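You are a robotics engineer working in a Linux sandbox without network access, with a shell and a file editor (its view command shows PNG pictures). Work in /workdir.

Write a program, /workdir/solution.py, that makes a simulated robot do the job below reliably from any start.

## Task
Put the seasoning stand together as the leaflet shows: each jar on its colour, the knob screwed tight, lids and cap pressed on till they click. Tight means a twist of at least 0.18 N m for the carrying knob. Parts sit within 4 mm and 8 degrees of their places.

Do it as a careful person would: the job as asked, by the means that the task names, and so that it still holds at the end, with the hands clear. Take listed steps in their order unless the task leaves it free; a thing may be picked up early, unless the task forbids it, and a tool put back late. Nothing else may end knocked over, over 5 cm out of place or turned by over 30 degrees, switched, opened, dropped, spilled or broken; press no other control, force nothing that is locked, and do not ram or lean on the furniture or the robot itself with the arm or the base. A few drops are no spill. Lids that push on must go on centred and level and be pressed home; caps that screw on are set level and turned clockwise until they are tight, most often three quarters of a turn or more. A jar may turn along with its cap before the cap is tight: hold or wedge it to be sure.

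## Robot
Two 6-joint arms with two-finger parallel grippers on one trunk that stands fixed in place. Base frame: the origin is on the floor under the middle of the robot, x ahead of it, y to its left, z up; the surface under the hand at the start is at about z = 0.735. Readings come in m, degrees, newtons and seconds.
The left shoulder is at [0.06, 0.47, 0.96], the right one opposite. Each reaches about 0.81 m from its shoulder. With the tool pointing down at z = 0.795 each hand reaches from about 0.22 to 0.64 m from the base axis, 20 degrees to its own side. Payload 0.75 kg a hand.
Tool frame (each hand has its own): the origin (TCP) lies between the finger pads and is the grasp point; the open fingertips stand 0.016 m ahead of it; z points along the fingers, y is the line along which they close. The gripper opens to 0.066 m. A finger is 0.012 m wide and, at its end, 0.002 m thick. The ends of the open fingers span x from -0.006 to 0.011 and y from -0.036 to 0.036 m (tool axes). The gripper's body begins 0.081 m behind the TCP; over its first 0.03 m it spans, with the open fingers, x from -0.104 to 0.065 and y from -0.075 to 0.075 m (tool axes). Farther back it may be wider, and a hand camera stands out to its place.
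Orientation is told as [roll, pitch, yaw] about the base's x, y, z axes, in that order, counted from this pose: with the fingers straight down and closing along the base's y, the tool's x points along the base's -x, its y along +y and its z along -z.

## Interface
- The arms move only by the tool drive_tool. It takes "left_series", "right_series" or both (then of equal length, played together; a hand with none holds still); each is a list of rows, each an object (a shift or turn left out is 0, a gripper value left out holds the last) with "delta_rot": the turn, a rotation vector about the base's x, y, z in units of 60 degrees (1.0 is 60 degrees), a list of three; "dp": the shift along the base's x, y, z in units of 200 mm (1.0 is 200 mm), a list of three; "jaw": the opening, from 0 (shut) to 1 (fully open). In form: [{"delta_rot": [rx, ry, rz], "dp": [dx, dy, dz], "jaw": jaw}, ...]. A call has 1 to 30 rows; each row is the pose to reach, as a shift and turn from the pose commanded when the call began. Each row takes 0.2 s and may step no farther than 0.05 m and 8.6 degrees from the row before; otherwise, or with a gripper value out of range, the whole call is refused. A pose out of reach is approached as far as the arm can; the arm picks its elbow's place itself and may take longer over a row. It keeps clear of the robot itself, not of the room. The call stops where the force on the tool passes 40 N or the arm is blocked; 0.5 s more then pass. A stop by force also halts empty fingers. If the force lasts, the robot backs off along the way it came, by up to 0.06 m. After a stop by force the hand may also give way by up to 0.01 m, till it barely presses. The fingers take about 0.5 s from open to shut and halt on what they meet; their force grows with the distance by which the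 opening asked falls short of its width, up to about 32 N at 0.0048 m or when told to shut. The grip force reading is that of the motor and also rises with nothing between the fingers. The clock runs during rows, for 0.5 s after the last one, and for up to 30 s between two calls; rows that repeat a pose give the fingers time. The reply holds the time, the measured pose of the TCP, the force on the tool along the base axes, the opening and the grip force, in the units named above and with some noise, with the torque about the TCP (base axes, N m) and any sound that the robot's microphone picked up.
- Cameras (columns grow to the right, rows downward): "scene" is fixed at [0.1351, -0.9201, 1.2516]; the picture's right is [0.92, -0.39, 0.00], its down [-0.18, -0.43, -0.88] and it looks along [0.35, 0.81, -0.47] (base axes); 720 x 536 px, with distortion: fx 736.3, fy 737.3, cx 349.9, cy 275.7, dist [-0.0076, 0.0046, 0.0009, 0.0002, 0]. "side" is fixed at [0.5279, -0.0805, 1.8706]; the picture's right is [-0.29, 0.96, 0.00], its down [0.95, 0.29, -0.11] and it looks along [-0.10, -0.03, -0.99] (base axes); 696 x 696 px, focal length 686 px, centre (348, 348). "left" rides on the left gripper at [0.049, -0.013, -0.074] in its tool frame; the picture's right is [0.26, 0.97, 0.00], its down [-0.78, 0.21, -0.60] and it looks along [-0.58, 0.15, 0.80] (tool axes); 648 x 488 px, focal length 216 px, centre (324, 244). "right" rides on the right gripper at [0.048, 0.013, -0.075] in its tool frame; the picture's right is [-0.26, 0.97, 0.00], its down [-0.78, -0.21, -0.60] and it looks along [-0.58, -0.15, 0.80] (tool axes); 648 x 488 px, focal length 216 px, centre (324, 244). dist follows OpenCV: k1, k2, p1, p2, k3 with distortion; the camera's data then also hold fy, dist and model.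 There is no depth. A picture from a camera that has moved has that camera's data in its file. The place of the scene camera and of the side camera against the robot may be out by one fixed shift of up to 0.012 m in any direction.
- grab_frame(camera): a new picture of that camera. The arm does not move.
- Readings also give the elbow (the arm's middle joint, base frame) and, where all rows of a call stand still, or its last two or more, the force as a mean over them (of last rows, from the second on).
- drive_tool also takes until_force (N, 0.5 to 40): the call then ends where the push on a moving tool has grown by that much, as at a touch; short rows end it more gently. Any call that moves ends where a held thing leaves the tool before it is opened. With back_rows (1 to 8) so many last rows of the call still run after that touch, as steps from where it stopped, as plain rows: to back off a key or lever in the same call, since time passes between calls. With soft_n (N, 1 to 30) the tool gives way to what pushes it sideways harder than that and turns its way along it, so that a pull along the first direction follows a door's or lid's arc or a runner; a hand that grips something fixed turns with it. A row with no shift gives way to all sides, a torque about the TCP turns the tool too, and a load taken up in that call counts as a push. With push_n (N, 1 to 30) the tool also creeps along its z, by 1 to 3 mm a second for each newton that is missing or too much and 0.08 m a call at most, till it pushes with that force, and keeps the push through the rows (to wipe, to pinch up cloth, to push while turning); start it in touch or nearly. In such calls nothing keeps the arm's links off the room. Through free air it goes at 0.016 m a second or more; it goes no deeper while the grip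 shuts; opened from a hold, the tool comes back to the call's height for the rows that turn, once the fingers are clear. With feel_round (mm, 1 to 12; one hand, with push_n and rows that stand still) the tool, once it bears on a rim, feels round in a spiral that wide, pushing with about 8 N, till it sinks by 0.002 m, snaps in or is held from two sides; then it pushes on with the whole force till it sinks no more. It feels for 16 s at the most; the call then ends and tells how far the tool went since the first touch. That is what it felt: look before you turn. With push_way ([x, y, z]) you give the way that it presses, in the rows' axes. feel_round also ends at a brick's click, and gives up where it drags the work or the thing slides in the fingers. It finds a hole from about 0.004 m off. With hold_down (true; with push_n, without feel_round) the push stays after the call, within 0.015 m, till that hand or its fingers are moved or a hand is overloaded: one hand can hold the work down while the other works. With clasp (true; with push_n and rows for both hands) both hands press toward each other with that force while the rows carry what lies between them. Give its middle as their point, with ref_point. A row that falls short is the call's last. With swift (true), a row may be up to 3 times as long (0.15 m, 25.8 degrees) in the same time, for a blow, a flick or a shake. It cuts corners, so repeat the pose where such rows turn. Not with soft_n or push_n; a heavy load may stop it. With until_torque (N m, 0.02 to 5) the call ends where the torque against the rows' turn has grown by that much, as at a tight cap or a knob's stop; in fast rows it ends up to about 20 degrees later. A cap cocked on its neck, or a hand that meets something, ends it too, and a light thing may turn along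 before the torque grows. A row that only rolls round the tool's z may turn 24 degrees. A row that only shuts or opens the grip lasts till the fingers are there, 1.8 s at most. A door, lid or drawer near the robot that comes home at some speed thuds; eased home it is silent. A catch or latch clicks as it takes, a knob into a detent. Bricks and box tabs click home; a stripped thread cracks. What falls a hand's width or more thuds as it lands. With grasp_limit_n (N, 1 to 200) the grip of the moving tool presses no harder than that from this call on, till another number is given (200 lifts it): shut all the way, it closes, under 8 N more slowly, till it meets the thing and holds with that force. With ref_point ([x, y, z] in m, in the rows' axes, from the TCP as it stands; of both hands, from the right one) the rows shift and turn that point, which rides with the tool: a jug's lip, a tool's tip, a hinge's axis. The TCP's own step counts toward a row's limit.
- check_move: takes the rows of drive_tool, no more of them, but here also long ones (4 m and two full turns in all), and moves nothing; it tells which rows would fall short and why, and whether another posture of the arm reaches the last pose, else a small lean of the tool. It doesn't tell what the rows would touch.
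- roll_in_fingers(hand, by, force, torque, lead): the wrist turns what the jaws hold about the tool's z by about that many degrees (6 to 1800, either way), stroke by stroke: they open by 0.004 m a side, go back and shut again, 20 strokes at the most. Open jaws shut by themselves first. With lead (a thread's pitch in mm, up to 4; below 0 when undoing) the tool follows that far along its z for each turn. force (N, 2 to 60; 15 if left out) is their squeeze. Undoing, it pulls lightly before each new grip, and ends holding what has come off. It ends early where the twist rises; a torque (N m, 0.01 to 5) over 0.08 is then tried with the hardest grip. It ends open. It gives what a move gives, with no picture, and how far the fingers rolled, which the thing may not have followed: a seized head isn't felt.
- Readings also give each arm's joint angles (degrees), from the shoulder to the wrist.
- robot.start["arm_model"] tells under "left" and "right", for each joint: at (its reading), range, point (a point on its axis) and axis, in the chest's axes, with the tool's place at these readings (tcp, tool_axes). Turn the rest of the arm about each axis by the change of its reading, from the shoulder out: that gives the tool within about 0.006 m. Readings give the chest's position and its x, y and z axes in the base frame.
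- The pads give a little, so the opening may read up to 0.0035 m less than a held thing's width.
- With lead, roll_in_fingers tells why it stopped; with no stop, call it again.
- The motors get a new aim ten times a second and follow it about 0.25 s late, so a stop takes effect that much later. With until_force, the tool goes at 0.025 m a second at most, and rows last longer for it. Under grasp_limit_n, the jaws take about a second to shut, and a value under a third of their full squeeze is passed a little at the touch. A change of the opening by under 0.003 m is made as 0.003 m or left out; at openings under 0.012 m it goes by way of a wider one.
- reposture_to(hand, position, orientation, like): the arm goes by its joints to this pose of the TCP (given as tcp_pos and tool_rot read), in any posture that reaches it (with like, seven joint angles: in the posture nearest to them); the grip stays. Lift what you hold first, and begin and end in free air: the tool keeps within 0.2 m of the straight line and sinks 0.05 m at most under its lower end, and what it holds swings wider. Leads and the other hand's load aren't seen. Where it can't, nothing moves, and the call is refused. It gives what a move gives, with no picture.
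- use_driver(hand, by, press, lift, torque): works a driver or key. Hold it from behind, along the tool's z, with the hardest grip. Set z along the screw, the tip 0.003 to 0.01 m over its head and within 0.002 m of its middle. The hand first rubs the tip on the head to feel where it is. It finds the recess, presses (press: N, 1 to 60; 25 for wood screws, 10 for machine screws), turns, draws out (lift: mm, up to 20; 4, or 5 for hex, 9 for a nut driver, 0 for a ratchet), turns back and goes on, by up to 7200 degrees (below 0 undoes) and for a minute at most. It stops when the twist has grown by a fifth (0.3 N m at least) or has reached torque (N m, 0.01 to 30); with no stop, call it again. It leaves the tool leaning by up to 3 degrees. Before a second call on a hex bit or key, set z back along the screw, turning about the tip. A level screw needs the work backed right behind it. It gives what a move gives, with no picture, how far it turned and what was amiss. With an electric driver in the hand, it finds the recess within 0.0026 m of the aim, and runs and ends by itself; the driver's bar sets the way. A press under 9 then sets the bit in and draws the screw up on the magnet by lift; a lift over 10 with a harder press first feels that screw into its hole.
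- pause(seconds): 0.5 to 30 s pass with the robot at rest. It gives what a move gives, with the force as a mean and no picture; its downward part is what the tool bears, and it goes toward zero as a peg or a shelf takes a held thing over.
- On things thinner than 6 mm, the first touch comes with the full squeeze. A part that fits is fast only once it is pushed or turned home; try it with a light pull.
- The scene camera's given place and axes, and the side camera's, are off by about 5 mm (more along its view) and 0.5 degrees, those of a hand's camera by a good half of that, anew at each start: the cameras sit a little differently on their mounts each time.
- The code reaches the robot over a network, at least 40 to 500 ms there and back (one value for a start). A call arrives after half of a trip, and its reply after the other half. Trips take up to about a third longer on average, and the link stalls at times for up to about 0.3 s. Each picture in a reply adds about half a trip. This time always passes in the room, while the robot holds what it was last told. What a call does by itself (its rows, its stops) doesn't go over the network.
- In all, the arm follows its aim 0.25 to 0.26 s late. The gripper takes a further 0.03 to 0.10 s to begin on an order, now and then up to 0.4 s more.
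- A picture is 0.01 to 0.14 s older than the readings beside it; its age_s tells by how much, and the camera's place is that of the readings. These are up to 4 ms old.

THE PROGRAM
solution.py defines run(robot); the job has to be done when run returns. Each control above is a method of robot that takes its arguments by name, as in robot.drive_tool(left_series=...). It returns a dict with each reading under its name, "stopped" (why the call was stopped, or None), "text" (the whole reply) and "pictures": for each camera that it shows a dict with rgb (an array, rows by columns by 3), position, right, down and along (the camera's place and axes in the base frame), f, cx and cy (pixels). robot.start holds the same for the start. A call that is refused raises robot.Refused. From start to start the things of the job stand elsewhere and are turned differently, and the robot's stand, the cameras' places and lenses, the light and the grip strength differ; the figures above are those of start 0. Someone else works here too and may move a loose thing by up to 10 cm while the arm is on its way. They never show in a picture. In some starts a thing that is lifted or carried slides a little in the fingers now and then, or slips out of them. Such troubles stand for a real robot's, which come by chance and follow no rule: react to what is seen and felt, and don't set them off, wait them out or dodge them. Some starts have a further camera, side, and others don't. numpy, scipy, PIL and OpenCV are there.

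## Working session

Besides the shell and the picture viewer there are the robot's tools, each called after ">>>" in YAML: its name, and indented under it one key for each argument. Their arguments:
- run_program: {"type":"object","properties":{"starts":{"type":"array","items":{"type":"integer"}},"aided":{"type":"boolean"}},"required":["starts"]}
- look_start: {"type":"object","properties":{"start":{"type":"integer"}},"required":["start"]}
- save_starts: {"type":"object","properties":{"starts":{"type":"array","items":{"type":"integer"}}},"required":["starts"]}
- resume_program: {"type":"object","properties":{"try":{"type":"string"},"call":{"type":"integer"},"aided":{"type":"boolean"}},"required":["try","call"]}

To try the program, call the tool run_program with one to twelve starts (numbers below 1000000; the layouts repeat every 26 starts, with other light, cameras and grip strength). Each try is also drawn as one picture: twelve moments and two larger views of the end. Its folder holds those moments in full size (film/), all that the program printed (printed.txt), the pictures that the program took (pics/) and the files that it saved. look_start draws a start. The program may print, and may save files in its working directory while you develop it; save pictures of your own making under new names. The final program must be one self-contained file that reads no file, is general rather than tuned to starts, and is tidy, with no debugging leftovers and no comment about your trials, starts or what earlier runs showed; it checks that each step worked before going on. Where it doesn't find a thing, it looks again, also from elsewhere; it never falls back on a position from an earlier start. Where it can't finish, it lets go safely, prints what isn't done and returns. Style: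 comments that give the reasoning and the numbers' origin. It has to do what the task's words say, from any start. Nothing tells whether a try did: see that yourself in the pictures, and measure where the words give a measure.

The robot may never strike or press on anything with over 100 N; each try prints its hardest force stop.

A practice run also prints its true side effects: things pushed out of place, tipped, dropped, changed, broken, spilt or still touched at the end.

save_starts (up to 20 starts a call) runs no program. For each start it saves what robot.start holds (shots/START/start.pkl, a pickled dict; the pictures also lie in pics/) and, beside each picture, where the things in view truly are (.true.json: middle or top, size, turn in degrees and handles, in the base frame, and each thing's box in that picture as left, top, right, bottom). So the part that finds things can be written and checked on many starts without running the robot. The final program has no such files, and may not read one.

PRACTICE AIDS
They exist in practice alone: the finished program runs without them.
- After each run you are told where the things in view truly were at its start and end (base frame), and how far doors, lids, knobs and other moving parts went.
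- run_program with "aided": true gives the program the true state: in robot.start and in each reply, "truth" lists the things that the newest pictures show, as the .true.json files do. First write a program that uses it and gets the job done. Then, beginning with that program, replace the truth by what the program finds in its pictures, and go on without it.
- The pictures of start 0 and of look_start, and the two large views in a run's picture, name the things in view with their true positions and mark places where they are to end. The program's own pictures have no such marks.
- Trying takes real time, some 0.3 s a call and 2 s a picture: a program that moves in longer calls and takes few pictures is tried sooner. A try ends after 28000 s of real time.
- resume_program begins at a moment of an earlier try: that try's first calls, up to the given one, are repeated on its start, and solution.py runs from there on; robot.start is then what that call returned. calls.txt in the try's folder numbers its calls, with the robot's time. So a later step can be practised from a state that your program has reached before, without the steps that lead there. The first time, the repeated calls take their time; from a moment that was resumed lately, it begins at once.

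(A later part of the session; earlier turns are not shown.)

View /workdir/v/a.png

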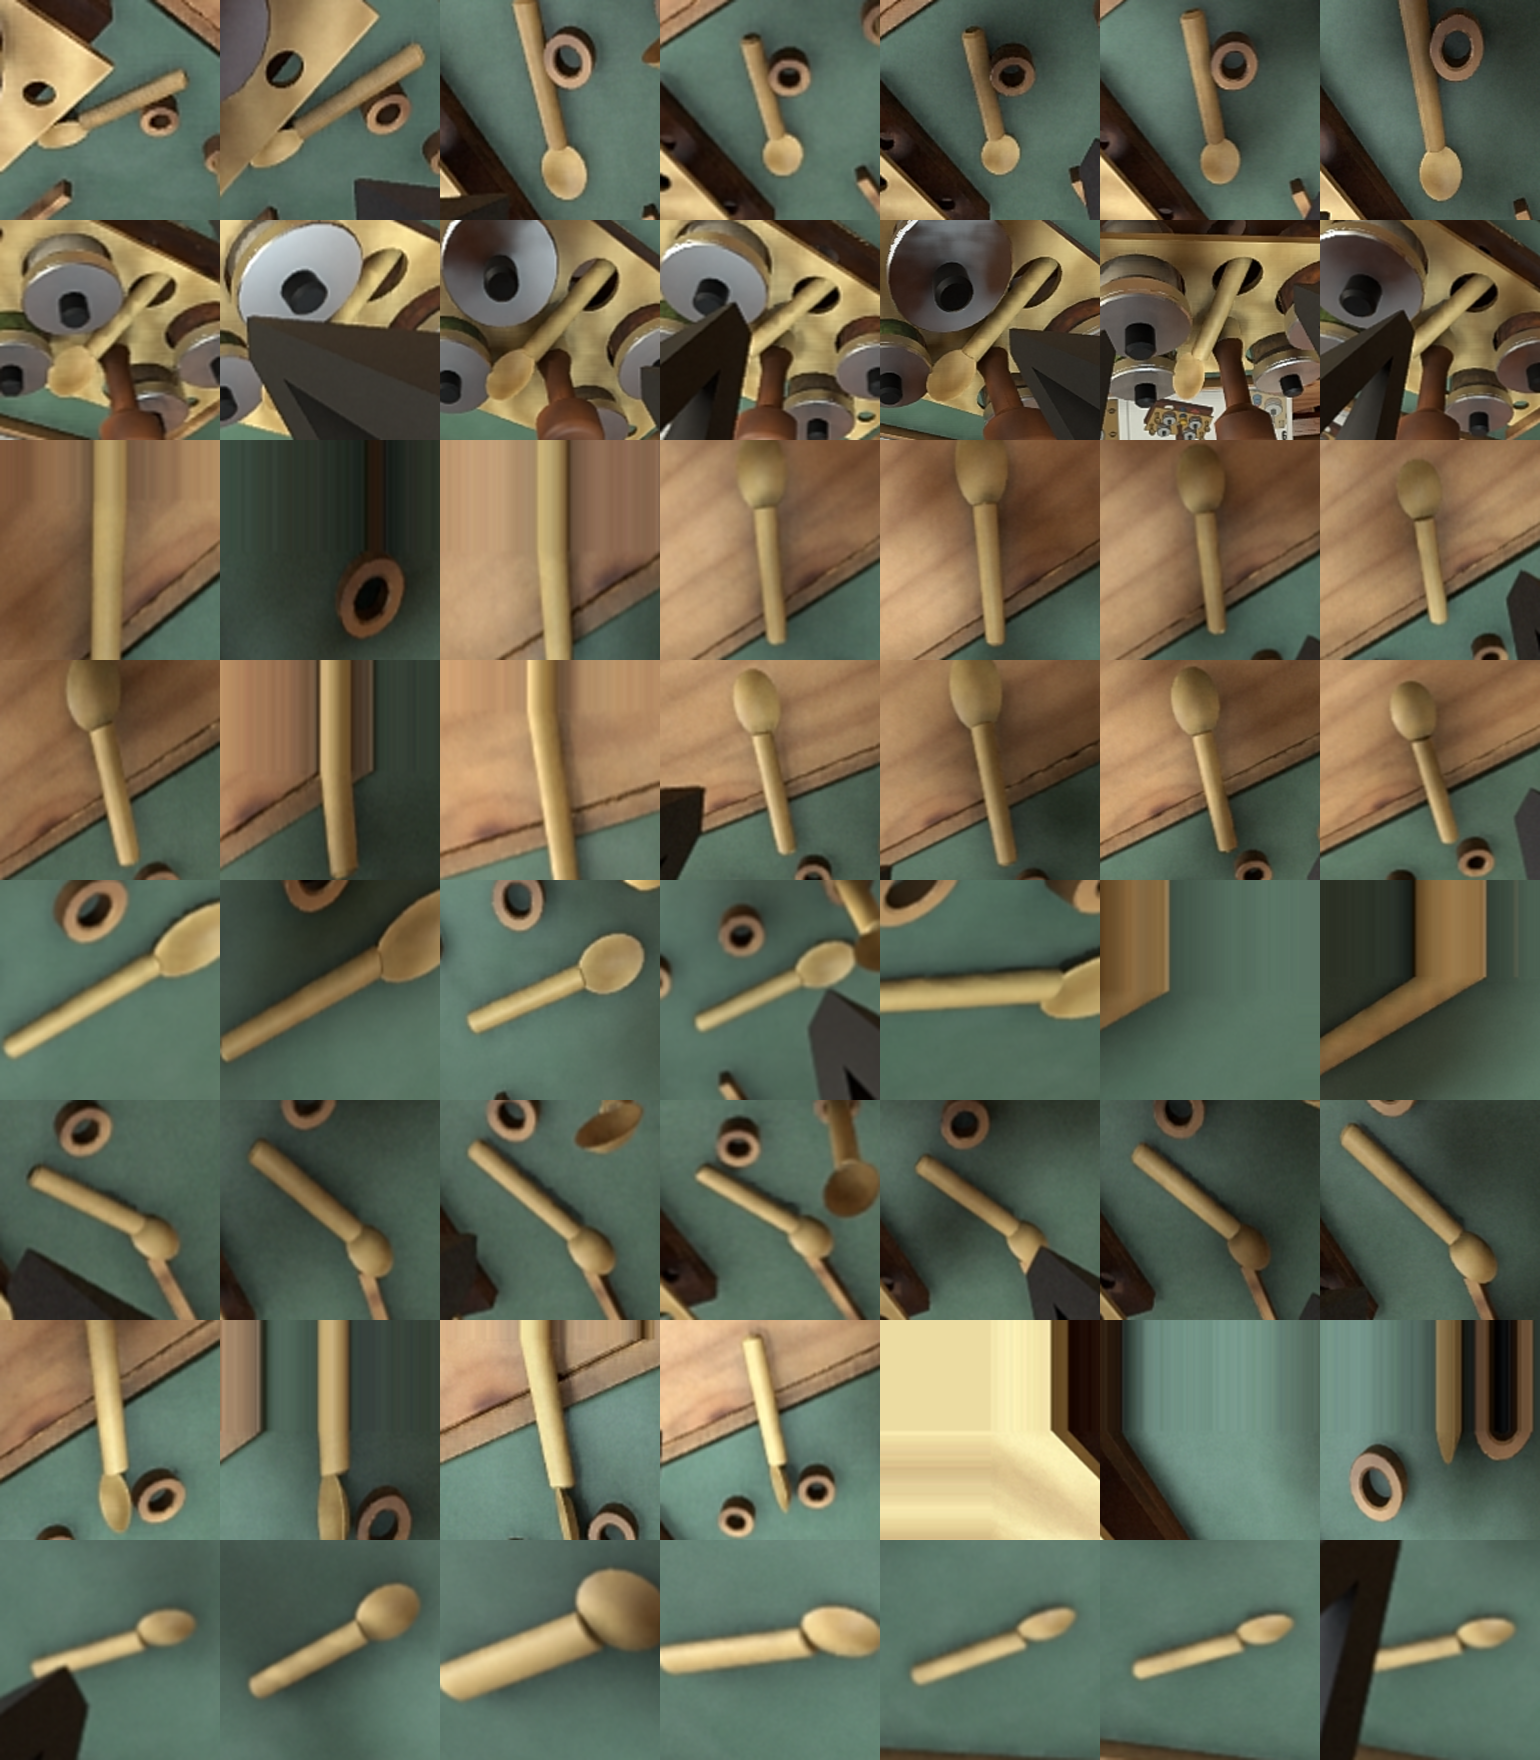

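```bash
cd /workdir && f(){ echo "== $1"; awk -v p="$2" '$0~p{f=1} f' runs/023_start$1/log.txt | grep -E "RECOVER|LOCATE|TAKE|DONE|STOP|best" | grep -E "$3" | head -${4:-8} | sed -E 's/ +/ /g; s/\. / /g' | cut -c1-165; }; f 176 "drop cap" "cap" 8; f 191 "drop cap" cap 12; f 183 "drop pot" pot 8; f 195 "drop pot" pot 4; f 188 "drop lid" "lid 2" 5; f 198 "drop lid" lid 10; f 195 "drop peanut" "peanut|STOP" 30; f 180 "TAKE chilli" chilli 8; f 186 "TAKE spacer" spacer 8
```

```text
== 176
59 RECOVER drop cap row 6 of 29 [596 -3 880.]
60 RECOVER the cap slipped out of the fingers ['cap']
71 best cap 0.53
71 LOCATE cap True [645 -16 755.] axis [0.0, -0.01, 1.0] 
71 RECOVER no cap is known within reach ['cap']
81 best cap 0.52
81 LOCATE cap True [644 -15 755.] axis [-0.01, -0.01, 1.0] 
961 RECOVER no cap is known within reach ['cap']
== 191
913 RECOVER drop cap row 6 of 16 [613 -84 929.]
914 RECOVER the cap slipped out of the fingers ['cap']
925 best cap 0.54
925 LOCATE cap True [632 -83 755.] axis [-0.0, 0.0, 1.0] 
925 RECOVER no cap is known within reach ['cap']
934 best cap 0.55
934 LOCATE cap True [631 -83 757.] axis [-0.03, 0.0, 1.0] 
934 TAKE cap(z1.0): right at[ 0 0 13.] pitch 28 q[ 38 70 33 -17 50 28.] op 46 cost 121.0 to [ 439 -107 818.] z1.0
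941 RECOVER the right hand doesn't get round the cap []
941 TAKE cap(z1.0): right at[ 0 0 13.] pitch 35 q[ 30 68 39 21 45 -45.] op 39 cost 16.2 to [ 439 -107 818.] z1.0
971 DONE cap foot [-44.7 0.9 72.7] tilt [0.1 0.1] | base foot [ 2.3 -0.8 0 ] tilt [0 0.] yaw 1.5 
== 183
978 RECOVER drop pot row 5 of 14 [ 301 -121 883.]
979 RECOVER the pot slipped out of the fingers ['pot']
989 best pot 0.10
989 LOCATE pot False
1034 best pot 0.11
1034 LOCATE pot False
1034 RECOVER no pot is known within reach ['pot']
1080 best pot 0.11
== 195
1690 RECOVER drop pot row 5 of 23 [ 265 -220 916.]
1691 RECOVER the pot slipped out of the fingers ['pot']
== 188
647 RECOVER drop lid 2 row 15 of 15 [ 440 -111 857.]
648 RECOVER the lid 2 slipped out of the fingers ['lid 2']
658 best lid 2 0.13
658 LOCATE lid 2 False
703 best lid 2 0.30
== 198
556 RECOVER drop lid 3 row 6 of 16 [ 335 -196 860.]
557 RECOVER the lid 3 slipped out of the fingers ['lid 3']
567 best lid 3 0.14
567 LOCATE lid 3 False
612 best lid 3 0.14
612 LOCATE lid 3 False
612 TAKE lid 2(z1.0): right at[ 0 0 20.] pitch 7 q[15 51 65 -0 54 5.] op 30 cost 6.2 to [335 -0 735.] z1.0
631 DONE lid 2 foot [-143.7 60.3 -10.1] tilt [0.7 0.2] | base foot [ 0.2 -1.1 0 ] tilt [0 0.] yaw -0.3 TRUE d[ 4 2 -0.] tilt 0 yaw -77.0
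631 TAKE lid 2(z1.0): left at[ 0 0 20.] pitch 21 q[-60 41 89 0 28 -0.] op 30 cost 4.0 to [514 -4 818.] z1.0
666 DONE lid 2 foot [35 56 72.] tilt [-0 -0.] | base foot [-0.6 -1.3 0 ] tilt [0 0.] yaw 0.0 TRUE d[4 5 0.] tilt 0 yaw -68.0
== 195
387 RECOVER drop peanut jar row 21 of 24 [563 -49 920.]
388 RECOVER the peanut jar slipped out of the fingers ['peanut jar']
400 best peanut jar 0.34
408 best peanut jar 0.47
408 LOCATE peanut jar True [568 -51 781.] axis [0.05, 0.01, 1.0] TRUE d[-79 -3 37.] tilt 66 yaw -19.0
408 TAKE peanut jar(z1.0): left at[ 0 0 65.] pitch -54 q[-50 60 53 43 22 127.] op 59 cost 10.9 to [573 -56 758.] z1.0
421 RECOVER the left hand doesn't get round the peanut jar []
421 TAKE peanut jar(z1.0): left at[ 0 0 65.] pitch 46 q[-46 57 53 2 23 -2.] op 66 cost 5.1 to [573 -56 758.] z1.0
423 RECOVER the peanut jar isn't seen where it was ['peanut jar']
433 best peanut jar 0.34
440 best peanut jar 0.41
440 LOCATE peanut jar True [493 -60 822.] axis [0.6, 0.77, -0.24] TRUE d[-1 7 -2.] tilt 74 yaw -32.0
440 TAKE peanut jar(z-0.2): left at[ 0 0 33.] pitch 78 q[ -53 59 42 9 52 -116.] op 59 cost 14.7 to [265 205 760.] z0.0
457 DONE peanut jar foot [-304 278.8 17.2] tilt [ 53.1 -36.8] | base foot [-4.5 1.9 0 ] tilt [0 0.] yaw -6.3 TRUE d[-14 10 -1.] tilt 90 yaw -135.0
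457 TAKE peanut jar(z-0.0): left at[ 0 0 58.] pitch 50 q[-49 54 70 -4 98 -5.] op 66 cost 4.4 to [573 -57 758.] z1.0
514 RECOVER the peanut jar doesn't go in []
524 DONE peanut jar foot [-267.1 201.9 1.2] tilt [ 1 -0.3] | base foot [-4.4 1.8 0 ] tilt [0 0.] yaw -6.5 TRUE d[ -3 4 -11.] tilt 180 yaw 118.0
524 TAKE peanut jar(z1.0): left at[ 0 0 65.] pitch 50 q[-38 45 83 -38 90 141.] op 66 cost 5.5 to [574 -57 758.] z1.0
590 RECOVER the peanut jar doesn't reach its place as it is held now []
598 DONE peanut jar foot [-240.3 22.3 -0 ] tilt [-0.1 0.1] | base foot [-4.4 1.4 0 ] tilt [0 0.] yaw -6.4 TRUE d[ -4 6 -10.] tilt 180 yaw 151.0
598 TAKE peanut jar(z1.0): left at[ 0 0 58.] pitch 54 q[-49 55 65 -59 71 114.] op 66 cost 6.2 to [574 -58 758.] z1.0
725 RECOVER the peanut jar doesn't go in []
733 DONE peanut jar foot [-225 203.5 -0 ] tilt [ 0.7 -0.2] | base foot [-3.8 1.3 0 ] tilt [0 0.] yaw -6.7 TRUE d[ -3 4 -10.] tilt 180 yaw 129.0
733 TAKE peanut jar(z1.0): left at[ 0 0 65.] pitch 54 q[-32 47 81 -46 88 136.] op 66 cost 6.2 to [575 -58 758.] z1.0
826 RECOVER the peanut jar doesn't go in []
835 DONE peanut jar foot [-256.2 207.4 2.4] tilt [-0.6 -0.6] | base foot [-6.2 3.8 0 ] tilt [0 0.] yaw -5.2 TRUE d[ -9 3 -12.] tilt 180 yaw 115.0
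835 TAKE peanut jar(z1.0): left at[ 0 0 58.] pitch 42 q[-40 40 87 -33 82 139.] op 66 cost 5.7 to [571 -55 758.] z1.0
931 RECOVER the peanut jar doesn't go in []
940 DONE peanut jar foot [-198.1 26.7 0.5] tilt [-0.1 -0 ] | base foot [-5.4 2.9 0 ] tilt [0 0.] yaw -5.3 TRUE d[ -5 4 -10.] tilt 180 yaw 161.0
940 TAKE peanut jar(z1.0): left at[ 0 0 65.] pitch 42 q[-52 44 79 -53 43 90.] op 66 cost 6.1 to [572 -55 758.] z1.0
== 180
506 TAKE chilli jar(z1.0): right at[ 0 0 58.] pitch 21 q[ 22 18 122 25 42 -141.] op 66 cost 3.5 to [442 -11 758.] z1.0
526 RECOVER the chilli jar doesn't go in []
535 DONE chilli jar foot [-130.4 73.2 -9.4] tilt [ 0.5 -0 ] | base foot [-4.1 -3.3 0 ] tilt [0 0.] yaw -1.5 TRUE d[ 2 10 -1.] tilt 0 yaw -88.0
535 TAKE chilli jar(z1.0): left at[ 0 0 58.] pitch 14 q[-59 39 82 5 45 -18.] op 66 cost 2.4 to [442 -13 758.] z1.0
581 DONE chilli jar foot [-35.6 55.8 9.6] tilt [ 0.5 -0.2] | base foot [-4 -2.7 0 ] tilt [0 0.] yaw -1.4 TRUE d[ 2 11 0.] tilt 0 yaw -96.0
== 186
123 TAKE spacer(z-0.0): right at[ 0 0 15.] pitch -90 q[ 36 30 112 5 36 43.] op 38 cost 14.3 to [ 324 -169 746.] z0.0
140 DONE spacer foot [-154.1 -107.3 0.4] tilt [ 46.2 -43.8] | base foot [0.8 0.5 0 ] tilt [0 0.] yaw 0.0 TRUE d[ 4 5 -0.] tilt 90 yaw -134.0
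140 TAKE spacer(z-0.0): right at[ 0 0 19.] pitch 46 q[ 24 44 100 53 64 37.] op 31 cost 8.3 to [479 -62 766.] z1.0
235 RECOVER the spacer doesn't go in []
243 DONE spacer foot [-144.1 -181.2 -10.5] tilt [0.3 1.2] | base foot [1.1 1 0 ] tilt [0 0.] yaw -0.1 TRUE d[4 7 0.] tilt 0 yaw -109.0
243 TAKE spacer(z1.0): right at[ 0 0 19.] pitch 7 q[ 38 23 123 6 26 -6.] op 38 cost 2.5 to [479 -62 766.] z1.0
267 DONE spacer foot [ 0.2 -0.3 19.5] tilt [0.3 0.2] | base foot [0.4 0.4 0 ] tilt [0 0.] yaw -0.0 TRUE d[4 6 0.] tilt 0 yaw -115.0
```

```bash
cd /workdir && ls && wc -l src/*.py && cat mk.sh && cat src/k_job.py
```

```text
E.pkl
V.pkl
V2.pkl
VS0.pkl
__pycache__
an1.py
an10.py
an11.py
an12.py
an13.py
an14.py
an2.py
an3.py
an4.py
an5.py
an6.py
an7.py
an8.py
an9.py
ba.py
ba2.py
ba3.py
ba4.py
body2.pkl
cal1.py
crop.py
dev.py
e1.py
e2.py
e3.py
e4.py
e5.py
e6.py
e7.py
e8.py
ed.py
ev.sh
exp.py
f1.py
f2.py
f3.py
f4.py
f5.py
f6.py
f7.py
f8.py
fl.py
g1.py
g2.py
g3.py
g4.py
g5.py
g6.py
g7.py
kin.py
lg.sh
lib0.py
m1.py
m2.py
mk.sh
mont.py
o1.txt
o2.txt
pic.py
pics
plot.py
q1.py
q10.py
q11.py
q12.py
q13.py
q14.py
q15.py
q16.py
q17.py
q18.py
q19.py
q2.py
q20.py
q3.py
q4.py
q5.py
q6.py
q7.py
q8.py
q9.py
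raw.py
rp.py
runs
shots
solution.py
src
src_bak1
src_bak2
src_bak3
src_bak4
src_bak5
start0
t1.py
t2.py
t3.py
t4.py
t5.py
t6.py
t7.py
t8.py
t9.py
v
x1.py
x2.py
x3.py
x4.py
x5.py
x6.py
x7.py
x8.py
xlib.py
zdev.py
zdrop.py
zlog.py
   240 src/a_geom.py
   115 src/b_parts.py
   196 src/c_see.py
   243 src/d_arm.py
   221 src/e_world.py
   134 src/f_plan.py
   232 src/g_grip.py
   245 src/h_hand.py
    92 src/i_screw.py
   291 src/j_find.py
   227 src/k_job.py
  2236 total
#!/bin/bash
cd /workdir; cat src/[a-y]_*.py zdev.py "$@" > solution.py; python -m py_compile solution.py && wc -l solution.py


# ---------------------------------------------------------------- the job

Step = namedtuple("Step", "text parts goal")  # any one of the parts would do


def leaflet(world):
    """The steps in the leaflet's order. The hands lean in from the robot's side, so far places are filled first."""
    def named(name):
        return [thing for thing in world.things if thing.name.startswith(name)]

    def on_stud(height, play, fall):
        return Spot(world.base, shift(0, 0, height * MM), (Mouth(world.base, (0, 0, STUD_TOP), play),), fall * MM)

    def on_top(name, height, rim, play):
        return Spot(*named(name), shift(0, 0, height * MM), (Mouth(*named(name), (0, 0, rim), play),), 1 * MM)

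    jars = ("peanut jar", "pickle jar", "chilli jar", "sugar jar")
    return [Step("spacer on the stud", named("spacer"), on_stud(BASE_TOP, 0.5, 2)),
            Step("guard plate on the spacer", named("plate"), on_stud(PLATE_FOOT, 0.5, 0)),
            Step("knob screwed tight", named("knob"), on_stud(60, 0.5, 0)),  # the thread takes at this height
            *[Step(f"{jar} on its colour", named(jar), stand_hole(world, WELLS[jar], (1.5, 0.7))) for jar in jars],
            *[Step(f"lid on the {jar}", named("lid"), on_top(jar, 62, 70, 1.5)) for jar in jars],
            *[Step(f"spoon beside the {jar}", named("spoon"), stand_hole(world, SPOON_HOLES[jar], (1.6, 0.7)))
              for jar in ("pickle jar", "sugar jar", "peanut jar", "chilli jar")],
            Step("toothpick pot in its hole", named("pot"), stand_hole(world, POT_HOLE, (1.8, 1.0))),
            Step("cap on the pot", named("cap"), on_top("pot", 62.5, 70.5, 0.6))]


@contextmanager
def supposing(places):
    """For thinking ahead: the parts are at these places for a while (None: out of the way)."""
    real = {thing: thing.place for thing in places}
    try:
        for thing, place in places.items():
            thing.place = place
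        yield
    finally:
        for thing, place in real.items():
            thing.place = place


def loose_parts(world):
    return [thing for thing in world.known()[3:] if thing not in world.stand and thing.kind is not SPOON]


def shut_in(world, steps):
    """The parts behind the stand that it would make much harder to take by the time that their turn comes.

    The pot counts among them in any case: it topples easily, and lying there it would be out of reach.
    """
    def ease(thing):
        with supposing({thing: behind[thing]}):
            spot = Spot(thing, inverse(thing.pose) @ squared(thing.kind, thing.pose))
            return min(best_hold(world, thing, arm, grip, spot)[0] for arm in world.arms for grip in GRIPS[thing.kind])

    local = {thing: apply(inverse(world.base.pose), thing.middle) for thing in loose_parts(world)}
    behind, later = {thing: thing.place for thing, (x, y, _) in local.items() if x > 40 * MM and abs(y) < 250 * MM}, {}
    with supposing(dict.fromkeys(world.things[2:])):
        now = {thing: ease(thing) for thing in behind}
        for _, parts, goal in steps:
            later.update({thing: ease(thing) for thing in parts if thing in behind and thing not in later})
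            next(part for part in parts if part.place is None).place = goal.seat
    return [thing for thing in behind if later[thing] > now[thing] + 1.5 or thing.kind is POT]


def in_the_way(world, thing, goal, cost):
    """A loose neighbour of a part or its goal without which the move would be far easier, or None."""
    def distance(other):
        return min(np.linalg.norm(other.middle - thing.middle), goal.distance(other))

    for other in sorted((other for other in loose_parts(world) if other is not thing), key=distance)[:5]:
        with supposing({other: None}):
            if plan_move(world, thing, goal).cost < min(cost, NO_WAY) - 8:
                return other
    return None


def set_aside(world, thing, shifts=2):
    """Move a part to a free place in front, toward the hand that reaches the stand better.

    It should leave room round the other parts: 80 mm, and 170 mm for those that lie, as a hand comes at them aslant.
    """
    def cost(spot):
        near = sum(max((0.17 if other.pose[2, 2] < 0.5 else 0.08) - np.linalg.norm((other.middle - spot.pose[:3, 3])[:2]), 0)
                   for other in loose_parts(world) if other is not thing)
        return abs(spot.pose[1, 3] - np.copysign(0.16, world.base.pose[1, 3])) + near * thing.kind.height / (10 * MM)

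    spots = parking_spots(world, thing, [np.eye(3)])
    if spots:
        bring(world, [thing], min(spots, key=cost), shifts)


def release(arm):
    """Open a hand where it is."""
    arm.held.holder, arm.held.place, arm.held = None, arm.held.pose, None
    arm.drive.weigh(0)
    arm.grip(arm.held_opening)
    back_off(arm)


def empty_hands(world):
    """Put down what a hand still holds, on the free place that it reaches best."""
    for arm in world.arms:
        thing = arm.held
        if thing and arm.width > arm.held_width / 2:
            glide(arm, shift(0, 0, np.clip(MAT_TOP + 85 * MM - thing.pose[2, 3], 0, 60 * MM)) @ arm.true_pose(), touching=True)
            carries = [Carry(world, thing, spot) for spot in stop_overs(world, thing, thing.kind is not LID)]
            min(carries, key=lambda carry: carry.cost + 20 * (carry.spot.pose[2, 2] < 0.5)).set_down()
        elif thing:
            release(arm)


def recover(world, trouble, goal):
    """Free the hands and find what has been lost, so that the step can be planned anew."""
    lost = set()
    for _ in range(4):
        print(f"Setback: {trouble}")
        lost |= set(trouble.lost)
        try:
            empty_hands(world)
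            for thing in sorted(lost, key=world.things.index):
                if thing is world.base:
                    find_stand(world)
                else:
                    find_again(world, thing, [goal] if goal else [])
                lost.remove(thing)
            return
        except Missed as more:
            trouble = more
    raise trouble


def bring(world, parts, goal, shifts=2):
    """Get one of the parts to a spot, whatever goes wrong on the way. Gives the part, or None.

    Up to so many neighbours may be shifted to make room.
    """
    barred, searched = [], False
    for _ in range(12):
        move, known = None, [part for part in parts if part.place is not None]
        there = [part for part in known if goal.distance(part) < 25 * MM]
        if there and goal.holds(there[0]):
            return there[0]
        # With nothing else left, a move that falls short by a degree or two of a joint's range is worth trying.
        moves = {part: plan_move(world, part, goal, barred, (1.3 if searched else 0.8) * NO_WAY) for part in there or known}
        thing = min(moves, key=lambda part: moves[part].cost, default=None)
        other = thing and shifts and moves[thing].cost > 14 and in_the_way(world, thing, goal, moves[thing].cost)
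        try:
            if other:
                shifts -= 1
                set_aside(world, other, shifts)
            elif thing and moves[thing].arm:
                move = moves[thing]
                take(world, thing, move)
                carry = Carry(world, thing, move.to)
                if carry.cost > 1.2 * NO_WAY:
                    raise Missed(f"the {thing.name} can't be set down there as it is held")
                carry.set_down()
                if move.to is goal and not goal.mouths:
                    return thing
            elif not searched:
                searched = True
                raise Missed(f"no {parts[0].name} is known within reach", *parts)
            else:
                break
        except Missed as trouble:
            barred += [(move.arm, id(move.grip))] if move else []
            recover(world, trouble, goal)
    return None


def tighten(world, knob):
    for _ in range(4):
        try:
            screw(world, knob)
        except Missed as trouble:
            recover(world, trouble, None)
        if knob.fast or knob.place is None:
            break
    return knob.fast


def assemble(world, steps, done):
    """Work through the steps, noting each part that is in place, till all are done or one can't be."""
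    for thing in shut_in(world, steps) if not done else ():
        if thing.place is not None and thing.middle[0] > world.base.pose[0, 3]:
            set_aside(world, thing)
    for _, parts, goal in steps[len(done):]:
        thing = bring(world, [part for part in parts if part not in done], goal)
        if not thing or thing.kind is KNOB and not tighten(world, thing):
            return
        if thing.kind in (JAR, POT):  # it stands flat in its hole, which tells more than its faint outline does
            world.put(thing, goal.seat, spread([0.5 * MM, 0.5 * MM, 0.1 * MM], 0.1 * DEG), goal.on)
        done.append(thing)


def withdraw(world):
    """Leave nothing in the hands and take them away from the work."""
    for last in (False, False, True):
        try:
            for arm in world.arms:
                if arm.held and last:  # no place would take it: lower it till it rests on something, so it doesn't fall
                    glide(arm, shift(0, 0, TABLE_TOP - apply(arm.held.pose, arm.held.kind.skin)[:, 2].min()) @ arm.true_pose(),
                          until_force=15)
                    release(arm)
            empty_hands(world)
            for arm in world.arms:
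                rest(world, arm)
            return
        except (Missed, ValueError, world.robot.Refused) as trouble:
            print(f"Setback: {trouble}")


def run(robot):
    world, done = World(robot), []
    lay_out(world)
    steps = leaflet(world)
    try:
        survey(world)
        assemble(world, steps, done)
    except Exception as trouble:  # whatever it is, the hands must not be left in the work
        print(f"Giving up: {trouble}")
    withdraw(world)
    left = [step.text for step, thing in itertools.zip_longest(steps, done) if not (thing and step.goal.holds(thing))]
    print(f"Not done: {'; '.join(left)}" if left else "The stand is put together.")
```

```bash
cd /workdir && cat src/a_geom.py src/b_parts.py
```

```text
import itertools
from collections import namedtuple
from contextlib import contextmanager
from functools import cached_property, lru_cache

import cv2
import numpy as np
from scipy import ndimage
from scipy.spatial import ConvexHull
from scipy.spatial.transform import Rotation

MM = 0.001
DEG = np.pi / 180
UP = np.array([0.0, 0.0, 1.0])


# ---------------------------------------------------------------- poses (4 x 4 matrices)

def frame(rot=np.eye(3), pos=(0, 0, 0)):
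    """A pose, or a stack of poses."""
    pose = np.zeros(np.broadcast_shapes(np.shape(rot)[:-2], np.shape(pos)[:-1]) + (4, 4))
    pose[..., :3, :3], pose[..., :3, 3], pose[..., 3, 3] = rot, pos, 1
    return pose


def shift(x=0.0, y=0.0, z=0.0):
    return frame(pos=[x, y, z])


def inverse(pose):
    back = np.swapaxes(pose[..., :3, :3], -1, -2)
    return frame(back, -(back @ pose[..., :3, 3:])[..., 0])


def apply(pose, points):
    moved = np.asarray(points) @ np.swapaxes(pose[..., :3, :3], -1, -2)
    return moved + (pose[..., None, :3, 3] if np.ndim(points) > 1 else pose[..., :3, 3])


def unit(v):
    return v / (np.linalg.norm(v, axis=-1, keepdims=True) + 1e-12)


def turn(vector):
    return cv2.Rodrigues(np.asarray(vector, float))[0]


def turn_of(rot):
    return Rotation.from_matrix(rot).as_rotvec()


def spin(angles, i, j):
    rots = np.zeros(np.shape(angles) + (3, 3)) + np.eye(3)
    rots[..., i, i] = rots[..., j, j] = np.cos(angles)
    rots[..., j, i] = np.sin(angles)
    rots[..., i, j] = -np.sin(angles)
    return rots


def rot_y(angles):
    return spin(angles, 2, 0)


def rot_z(angles):
    return spin(angles, 0, 1)


def wrap(a):
    return (a + np.pi) % (2 * np.pi) - np.pi


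def angle_between(a, b):
    return np.arctan2(np.linalg.norm(np.cross(a, b)), np.dot(a, b))


def swing(a, b):
    """The shortest rotation that takes direction a to direction b."""
    return turn(unit(np.cross(a, b) + [1e-9, 0, 0]) * angle_between(a, b))


def nudge(step, pivot):
    """The motion that turns by step[3:] about a pivot and shifts it by step[:3]."""
    rot = turn(step[3:])
    return frame(rot, pivot + step[:3] - rot @ pivot)


def difference(goal, pose):
    """Shift of the origin and rotation vector that take pose to goal."""
    return np.r_[goal[:3, 3] - pose[:3, 3], turn_of(goal[:3, :3] @ pose[:3, :3].T)]


def spread(shifts, turns, axes=np.eye(3)):
    """A 6 x 6 covariance from standard deviations along and about the given axes."""
    root = np.kron(np.eye(2), axes) * np.r_[np.ones(3) * shifts, np.ones(3) * turns]
    return root @ root.T


def carry(old, new):
    """The matrix that takes a small motion told about one pivot to the same motion about another."""
    matrix = np.eye(6)
    matrix[:3, 3:] = np.cross(np.eye(3), new - old).T
    return matrix


# ---------------------------------------------------------------- shapes
# Each shape can tell its edges (for the cameras), which lines of sight it blocks, and how far
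# points are from it (for keeping clear). Edges are rows of point and step to the next point.

EDGE_STEP = 1.0 * MM


def circle(x, y, z, radius):
    count = max(16, int(2 * np.pi * radius / EDGE_STEP))
    a = np.arange(count) * 2 * np.pi / count
    step = 2 * np.pi * radius / count
    return np.c_[x + radius * np.cos(a), y + radius * np.sin(a), z + 0 * a,
                 -step * np.sin(a), step * np.cos(a), 0 * a]


def line(a, b):
    a, b = np.asarray(a, float), np.asarray(b, float)
    count = max(2, int(np.linalg.norm(b - a) / EDGE_STEP))
    return np.c_[a + np.outer(np.arange(count) + 0.5, b - a) / count, np.tile((b - a) / count, (count, 1))]


def z_span(points, ray, low, high):
    """The stretch of each ray (0 at the point, 1 at the eye) that lies between two heights."""
    rise = np.where(np.abs(ray[:, 2]) < 1e-9, 1e-9, ray[:, 2])
    a, b = (low - points[:, 2]) / rise, (high - points[:, 2]) / rise
    return np.maximum(np.minimum(a, b), 0), np.minimum(np.maximum(a, b), 1)


class Lathe:
    """A turned solid, from its profile of (radius, height) in mm, and the rings that show on it."""

    def __init__(self, profile, rings, centre=(0, 0)):
        self.profile = np.array(profile, float) * MM
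        self.rings = np.vstack([np.zeros((0, 6))] + [circle(0, 0, z * MM, r * MM) for r, z in rings])
        self.centre = np.r_[centre, 0] * MM
        self.bands = [(a, b) for a, b in zip(self.profile, self.profile[1:]) if b[1] > a[1]]

    def edges(self, eye):
        eye = eye - self.centre
        found, away, bearing = [self.rings], np.hypot(eye[0], eye[1]), np.arctan2(eye[1], eye[0])
        for (r0, z0), (r1, z1) in self.bands:
            cosine = (r0 + (r1 - r0) * (eye[2] - z0) / (z1 - z0)) / max(away, 1e-6)
            if abs(cosine) < 1:
                for a in bearing + np.arccos(cosine) * np.array([-1, 1]):
                    c, s = np.cos(a), np.sin(a)
                    found.append(line([r0 * c, r0 * s, z0], [r1 * c, r1 * s, z1]))
        return np.vstack(found) + np.r_[self.centre, 0, 0, 0]

    def blocks(self, points, eye, skin):
        points, ray = points - self.centre, eye - points
        hit = np.zeros(len(points), bool)
        for (r0, z0), (r1, z1) in self.bands:
            t0, t1 = z_span(points, ray, z0 + 0.1 * MM, z1 - 0.1 * MM)
            slope = (r1 - r0) / (z1 - z0)
            radius, growth = r0 + skin + slope * (points[:, 2] - z0), slope * ray[:, 2]
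            a = ray[:, 0] ** 2 + ray[:, 1] ** 2 - growth ** 2
            b = points[:, 0] * ray[:, 0] + points[:, 1] * ray[:, 1] - radius * growth
            c = points[:, 0] ** 2 + points[:, 1] ** 2 - radius ** 2
            for t in (t0, t1, np.clip(-b / np.where(a > 1e-12, a, 1e-12), t0, t1)):
                hit |= (t0 < t1) & (a * t * t + 2 * b * t + c < 0)
        return hit

    def distance(self, points):
        points = points - self.centre
        r, z = np.hypot(points[..., 0], points[..., 1]), points[..., 2]
        best = np.inf
        for (r0, z0), (r1, z1) in self.bands:
            side = r - np.interp(z, [z0, z1], [r0, r1])
            end = np.maximum(z0 - z, z - z1)
            best = np.minimum(best, np.where((side > 0) & (end > 0), np.hypot(side, end), np.maximum(side, end)))
        return best

    def skin(self):
        """Points on the surface."""
        heights = [(r, z) for (r0, z0), (r1, z1) in self.bands
                   for r, z in np.linspace([r0, z0], [r1, z1], 2 + int((z1 - z0) / (12 * MM)))]
        a = np.arange(12) * np.pi / 6
        return np.vstack([np.c_[r * np.cos(a), r * np.sin(a), z + 0 * a] for r, z in heights]) + self.centre


class Slab:
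    """A board (lowest and highest corner, mm) with round holes (x, y, radius, height of the floor)."""

    def __init__(self, low, high, holes=(), discs=(), foot=True):
        self.low, self.high = np.array(low, float) * MM, np.array(high, float) * MM
        self.holes = np.array(holes, float).reshape(-1, 4) * MM
        (x0, y0, z0), (x1, y1, z1) = self.low, self.high
        corners = [(x0, y0), (x1, y0), (x1, y1), (x0, y1), (x0, y0)]
        found = [line([*a, z], [*b, z]) for a, b in zip(corners, corners[1:]) for z in (z1, z0)[:1 + foot]]
        found += [circle(x, y, z, r) for x, y, r, floor in self.holes for z in (z1, floor)]
        found += [circle(*np.array([x, y, z, r]) * MM) for x, y, r, z in discs]
        self.lines = np.vstack(found)

    def edges(self, eye):
        return self.lines

    def blocks(self, points, eye, skin):
        ray = eye - points
        ray = np.where(np.abs(ray) < 1e-9, 1e-9, ray)
        grow = np.array([skin, skin, -0.1 * MM])
        a, b = (self.low - grow - points) / ray, (self.high + grow - points) / ray
        t0, t1 = np.maximum(np.minimum(a, b).max(1), 0), np.minimum(np.maximum(a, b).min(1), 1)
        hit = t0 < t1
        enter, leave = points + t0[:, None] * ray, points + t1[:, None] * ray
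        for x, y, r, floor in self.holes:
            hit &= ~((np.hypot(*(enter[:, :2] - [x, y]).T) < r - skin) & (enter[:, 2] > floor - 0.5 * MM)
                     & (np.hypot(*(leave[:, :2] - [x, y]).T) < r - skin))
        return hit

    def distance(self, points):
        beyond = np.maximum(self.low - points, points - self.high)
        best = np.linalg.norm(np.maximum(beyond, 0), axis=-1) + np.minimum(beyond.max(-1), 0)
        for x, y, r, floor in self.holes:
            inside = r - np.hypot(points[..., 0] - x, points[..., 1] - y)
            best = np.maximum(best, np.minimum(inside, points[..., 2] - floor) if floor > self.low[2] else inside)
        return best

    def skin(self):
        return np.vstack([self.lines[::12, :3], self.low, self.high])


class Hull:
    """A convex piece of the gripper, from its corners in mm."""

    def __init__(self, corners):
        self.corners = np.array(corners, float) * MM
        self.faces = np.unique(ConvexHull(self.corners).equations.round(7), axis=0)

    def blocks(self, points, eye, skin):
        outside = points @ self.faces[:, :3].T + self.faces[:, 3] - skin
        rate = (eye - points) @ self.faces[:, :3].T
        t = -outside / np.where(np.abs(rate) < 1e-12, 1e-12, rate)
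        return np.where(rate < 0, t, 0).max(1).clip(0) < np.where(rate >= 0, t, 1).min(1).clip(None, 1)

    def distance(self, points):
        return (points @ self.faces[:, :3].T + self.faces[:, 3]).max(-1)


# ---------------------------------------------------------------- the kit and the gripper
# Sizes are in mm, measured on the parts. A turned part has its origin in the middle of its foot.
# The bench (the mat and what is fixed round it) has its origin on the mat, where the base is laid out.

MAT_TOP, TABLE_TOP = 0.745, 0.735
CORNERS = {"sugar jar": (-1, -1), "chilli jar": (-1, 1), "pickle jar": (1, -1), "peanut jar": (1, 1)}
WELLS = {jar: (35 * x, 56 * y) for jar, (x, y) in CORNERS.items()}
SPOON_HOLES = {jar: (35 * x, 108 * y) for jar, (x, y) in CORNERS.items()}
POT_HOLE = (-46, 0)
COLLARS = [(-37, 254.7 + 60 * k) for k in (-1, 0, 1, 2)]
RAILS = (112.9, 284.7, 16)
BASE_TOP, FLOOR, PLATE_FOOT, PLATE_TOP, STUD_TOP = 19.5, 10, 49.5, 54.5, 67.2


class Wire:
    """Edges of a body, or with nothing behind them."""

    def __init__(self, rows, body=None):
        self.rows, self.body = np.vstack(rows), body

    def edges(self, eye):
        return self.rows

    def blocks(self, points, eye, skin):
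        return self.body.blocks(points, eye, skin) if self.body else np.zeros(len(points), bool)


def drum(radius, low, high, bore=0):
    return Lathe([(radius, low), (radius, high)], [(r, z) for r in (radius, bore) if r for z in (low, high)])


class Kind:
    """What a camera sees of a part, what it is to keep clear of, and its height."""

    def __init__(self, seen, solid=None, height=0):
        self.seen, self.solid, self.height = seen, solid or seen, height * MM
        self.skin = np.vstack([shape.skin() for shape in self.solid])
        self.boxes = [(shape.skin().min(0), shape.skin().max(0)) for shape in self.solid]
        self.middle = (self.skin.min(0) + self.skin.max(0)) / 2
        self.reach = np.linalg.norm(self.skin - self.middle, axis=1).max()


FIXED = [Slab([-86.9, -416.3, -10], [195, 418.7, 0], foot=False)] + [
    Lathe([(12, 0), (12, 15.5)], [(12, 0), (12, 15.5)], at) for at in COLLARS]
RIM = Slab([195, -416, -10], [203, 418, 14.5])  # behind the mat; only its near edge stands out from the table
# Also to be kept clear of: the leaning leaflet (in two steps) and the wall at the table's left end.
BENCH = Kind(FIXED + [Wire([line([0.195, -0.4, 0.0145], [0.195, 0.4, 0.0145])], RIM)],
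             FIXED + [RIM, Slab([228, -310, -10], [420, 130, 100]), Slab([265, -310, 100], [420, 130, 300]),
                      Slab([-115, 590, -10], [400, 800, 700])])
BASE = Kind([Slab([-70, -125, 0], [70, 125, BASE_TOP],
                  [(*at, 25.7, FLOOR) for at in WELLS.values()] + [(*at, 6.7, FLOOR) for at in SPOON_HOLES.values()]
                  + [(*POT_HOLE, 13.75, FLOOR)], [(*at, 18.9, FLOOR) for at in WELLS.values()]),
             Lathe([(3, BASE_TOP), (3, STUD_TOP)], [(3, STUD_TOP)])], height=BASE_TOP)
PLATE = Kind([Slab([-70, -125, 0], [70, 125, 5], [(*at, 26.5, 0) for at in WELLS.values()]
                   + [(*at, 7.6, 0) for at in SPOON_HOLES.values()] + [(*POT_HOLE, 14.6, 0), (0, 0, 3.5, 0)])], height=5)
SPACER = Kind([drum(11, 0, 30, 3.5)], height=30)
KNOB = Kind([Lathe([(10.9, 0), (10.9, 18), (7.8, 30), (7.8, 64), (16.8, 69.5), (16.8, 86.2), (14.2, 90)],
                   [(10.9, 0), (10.9, 18), (16.8, 69.5), (16.8, 86.2), (14.2, 90)])], height=90)
# The glass hardly shows, so a jar is measured by its contents.
JAR = Kind([drum(22.5, 4.2, 55)], [drum(25, 0, 70)], height=70)
NECK = Lathe([(25, 55), (25, 59), (23, 62), (23, 69.5)], [(23, 69.5)])
LID = Kind([Lathe([(28, 0), (28, 9.6), (7.1, 9.6), (7.1, 23), (1, 25)], [(28, 9.6), (7.1, 9.6), (7.1, 23)])], height=25)
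POT = Kind([Lathe([(12.8, 1.5), (12.8, 61), (10.8, 61), (10.8, 67.8)], [(12.8, 1.5), (12.8, 61), (10.8, 61), (10.8, 67.8)])],
           [Lathe([(12.8, 0), (12.8, 61), (10.8, 61), (10.8, 70)], [])], height=70)
CAP = Kind([Lathe([(15, 0), (15, 17), (13, 19)], [(15, 0), (15, 17), (13, 19)])], height=19)
BOWL = Wire([[[-3 * MM, 12.9 * MM * np.cos(a), (86.5 + 17.2 * np.sin(a)) * MM, 0, -MM * np.sin(a), MM * np.cos(a)]
              for a in np.linspace(-1, np.pi + 1, 80)]])
SPOON = Kind([Lathe([(6, 0), (6, 69)], [(6, 0)]), BOWL],
             [drum(6, 0, 70), Slab([-4.5, -9, 70], [4.5, 9, 104]), Slab([-4.5, -13, 77], [4.5, 13, 97])], height=104)

# A finger's cross-sections in the tool frame: z, lowest and highest x, and how far its inner and
# outer face lie outside half the opening.
FINGER = np.array([[15.4, -1.5, 8.4, 0, 1.8], [-38.6, -21, 19.3, 5.5, 26.1],
                   [-50, -26, 31, 6.6, 30], [-78, -26, 26, 0, 30]])
# Balls (x, y, z, radius) round the rail, the hand camera, the block opposite it, and the wrist.
BODY = np.array([(x, y, -95, 14) for x in (-10, 10) for y in range(-63, 64, 18)]
                + [(x, y, -84, 15) for x in (32, 50) for y in (-14, 14)]
                + [(x, y, -120, 22) for x in (-87, -62, -35) for y in (-8, 8)]
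                + [(0, 0, z, 40) for z in (-128, -160, -200)], float)
GRIP_POINT = np.array([3, 0, 9]) * MM  # in the tool frame: the middle of the flat ends of the fingers


def finger_corners(sections, width, side):
    return [(x, side * (width / 2 / MM + y), z) for z, x0, x1, y0, y1 in sections for x in (x0, x1) for y in (y0, y1)]


def finger_hulls(width):
    return [Hull(finger_corners(FINGER[k:k + n], width, side)) for k, n in ((0, 2), (1, 3)) for side in (-1, 1)]


def finger_edges(width):
    """The sharp edges of both fingers; they show the camera where it sits on the hand."""
    def at(x, z, out=0.0):
        return np.array([x, width / 2 / MM + 0.52 + 0.102 * (10 - z) + out, z]) * MM
    near, far, notch = at(8.4, 15.4), at(-1.5, 15.4), at(2.23, -2.22)
    rows = np.vstack([line(near, far), line(far, at(-26.5, -54)), line(near, at(20, -42)),
                      line(at(8.4, 15.4, 1.74), at(19.3, -38.6, 20.6)), line(notch, at(-17.1, -56.2)),
                      line(notch, at(11.7, -48.8)), line(at(-17.1, -56.2), at(15, -56.2))])
    return Wire([rows, rows * [1, -1, 1, 1, -1, 1]])


def hand_balls(width):
    """Points on the fingers and balls round the rest of the hand (x, y, z, radius in m).

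    The farther from the fingertips, the more each is grown: the hand's tilt is less sure than its place.
    """
    heights = np.array([15.4, 12, 8, 4, 0, -5, -11, -18, -25, -32, -39, -50, -62, -75])
    sections = np.array([np.interp(-heights, -FINGER[:, 0], column) for column in FINGER.T]).T
    middles = [(z, (x0 + x1) / 2, (x0 + x1) / 2, y0, y1) for z, x0, x1, y0, y1 in sections]
    points = np.unique([p for side in (-1, 1) for p in finger_corners([*sections, *middles], width, side)], axis=0)
    balls = np.vstack([np.c_[points, np.zeros(len(points))], BODY])
    balls[:, 3] += 0.022 * (15.4 - balls[:, 2])
    return balls * MM
```

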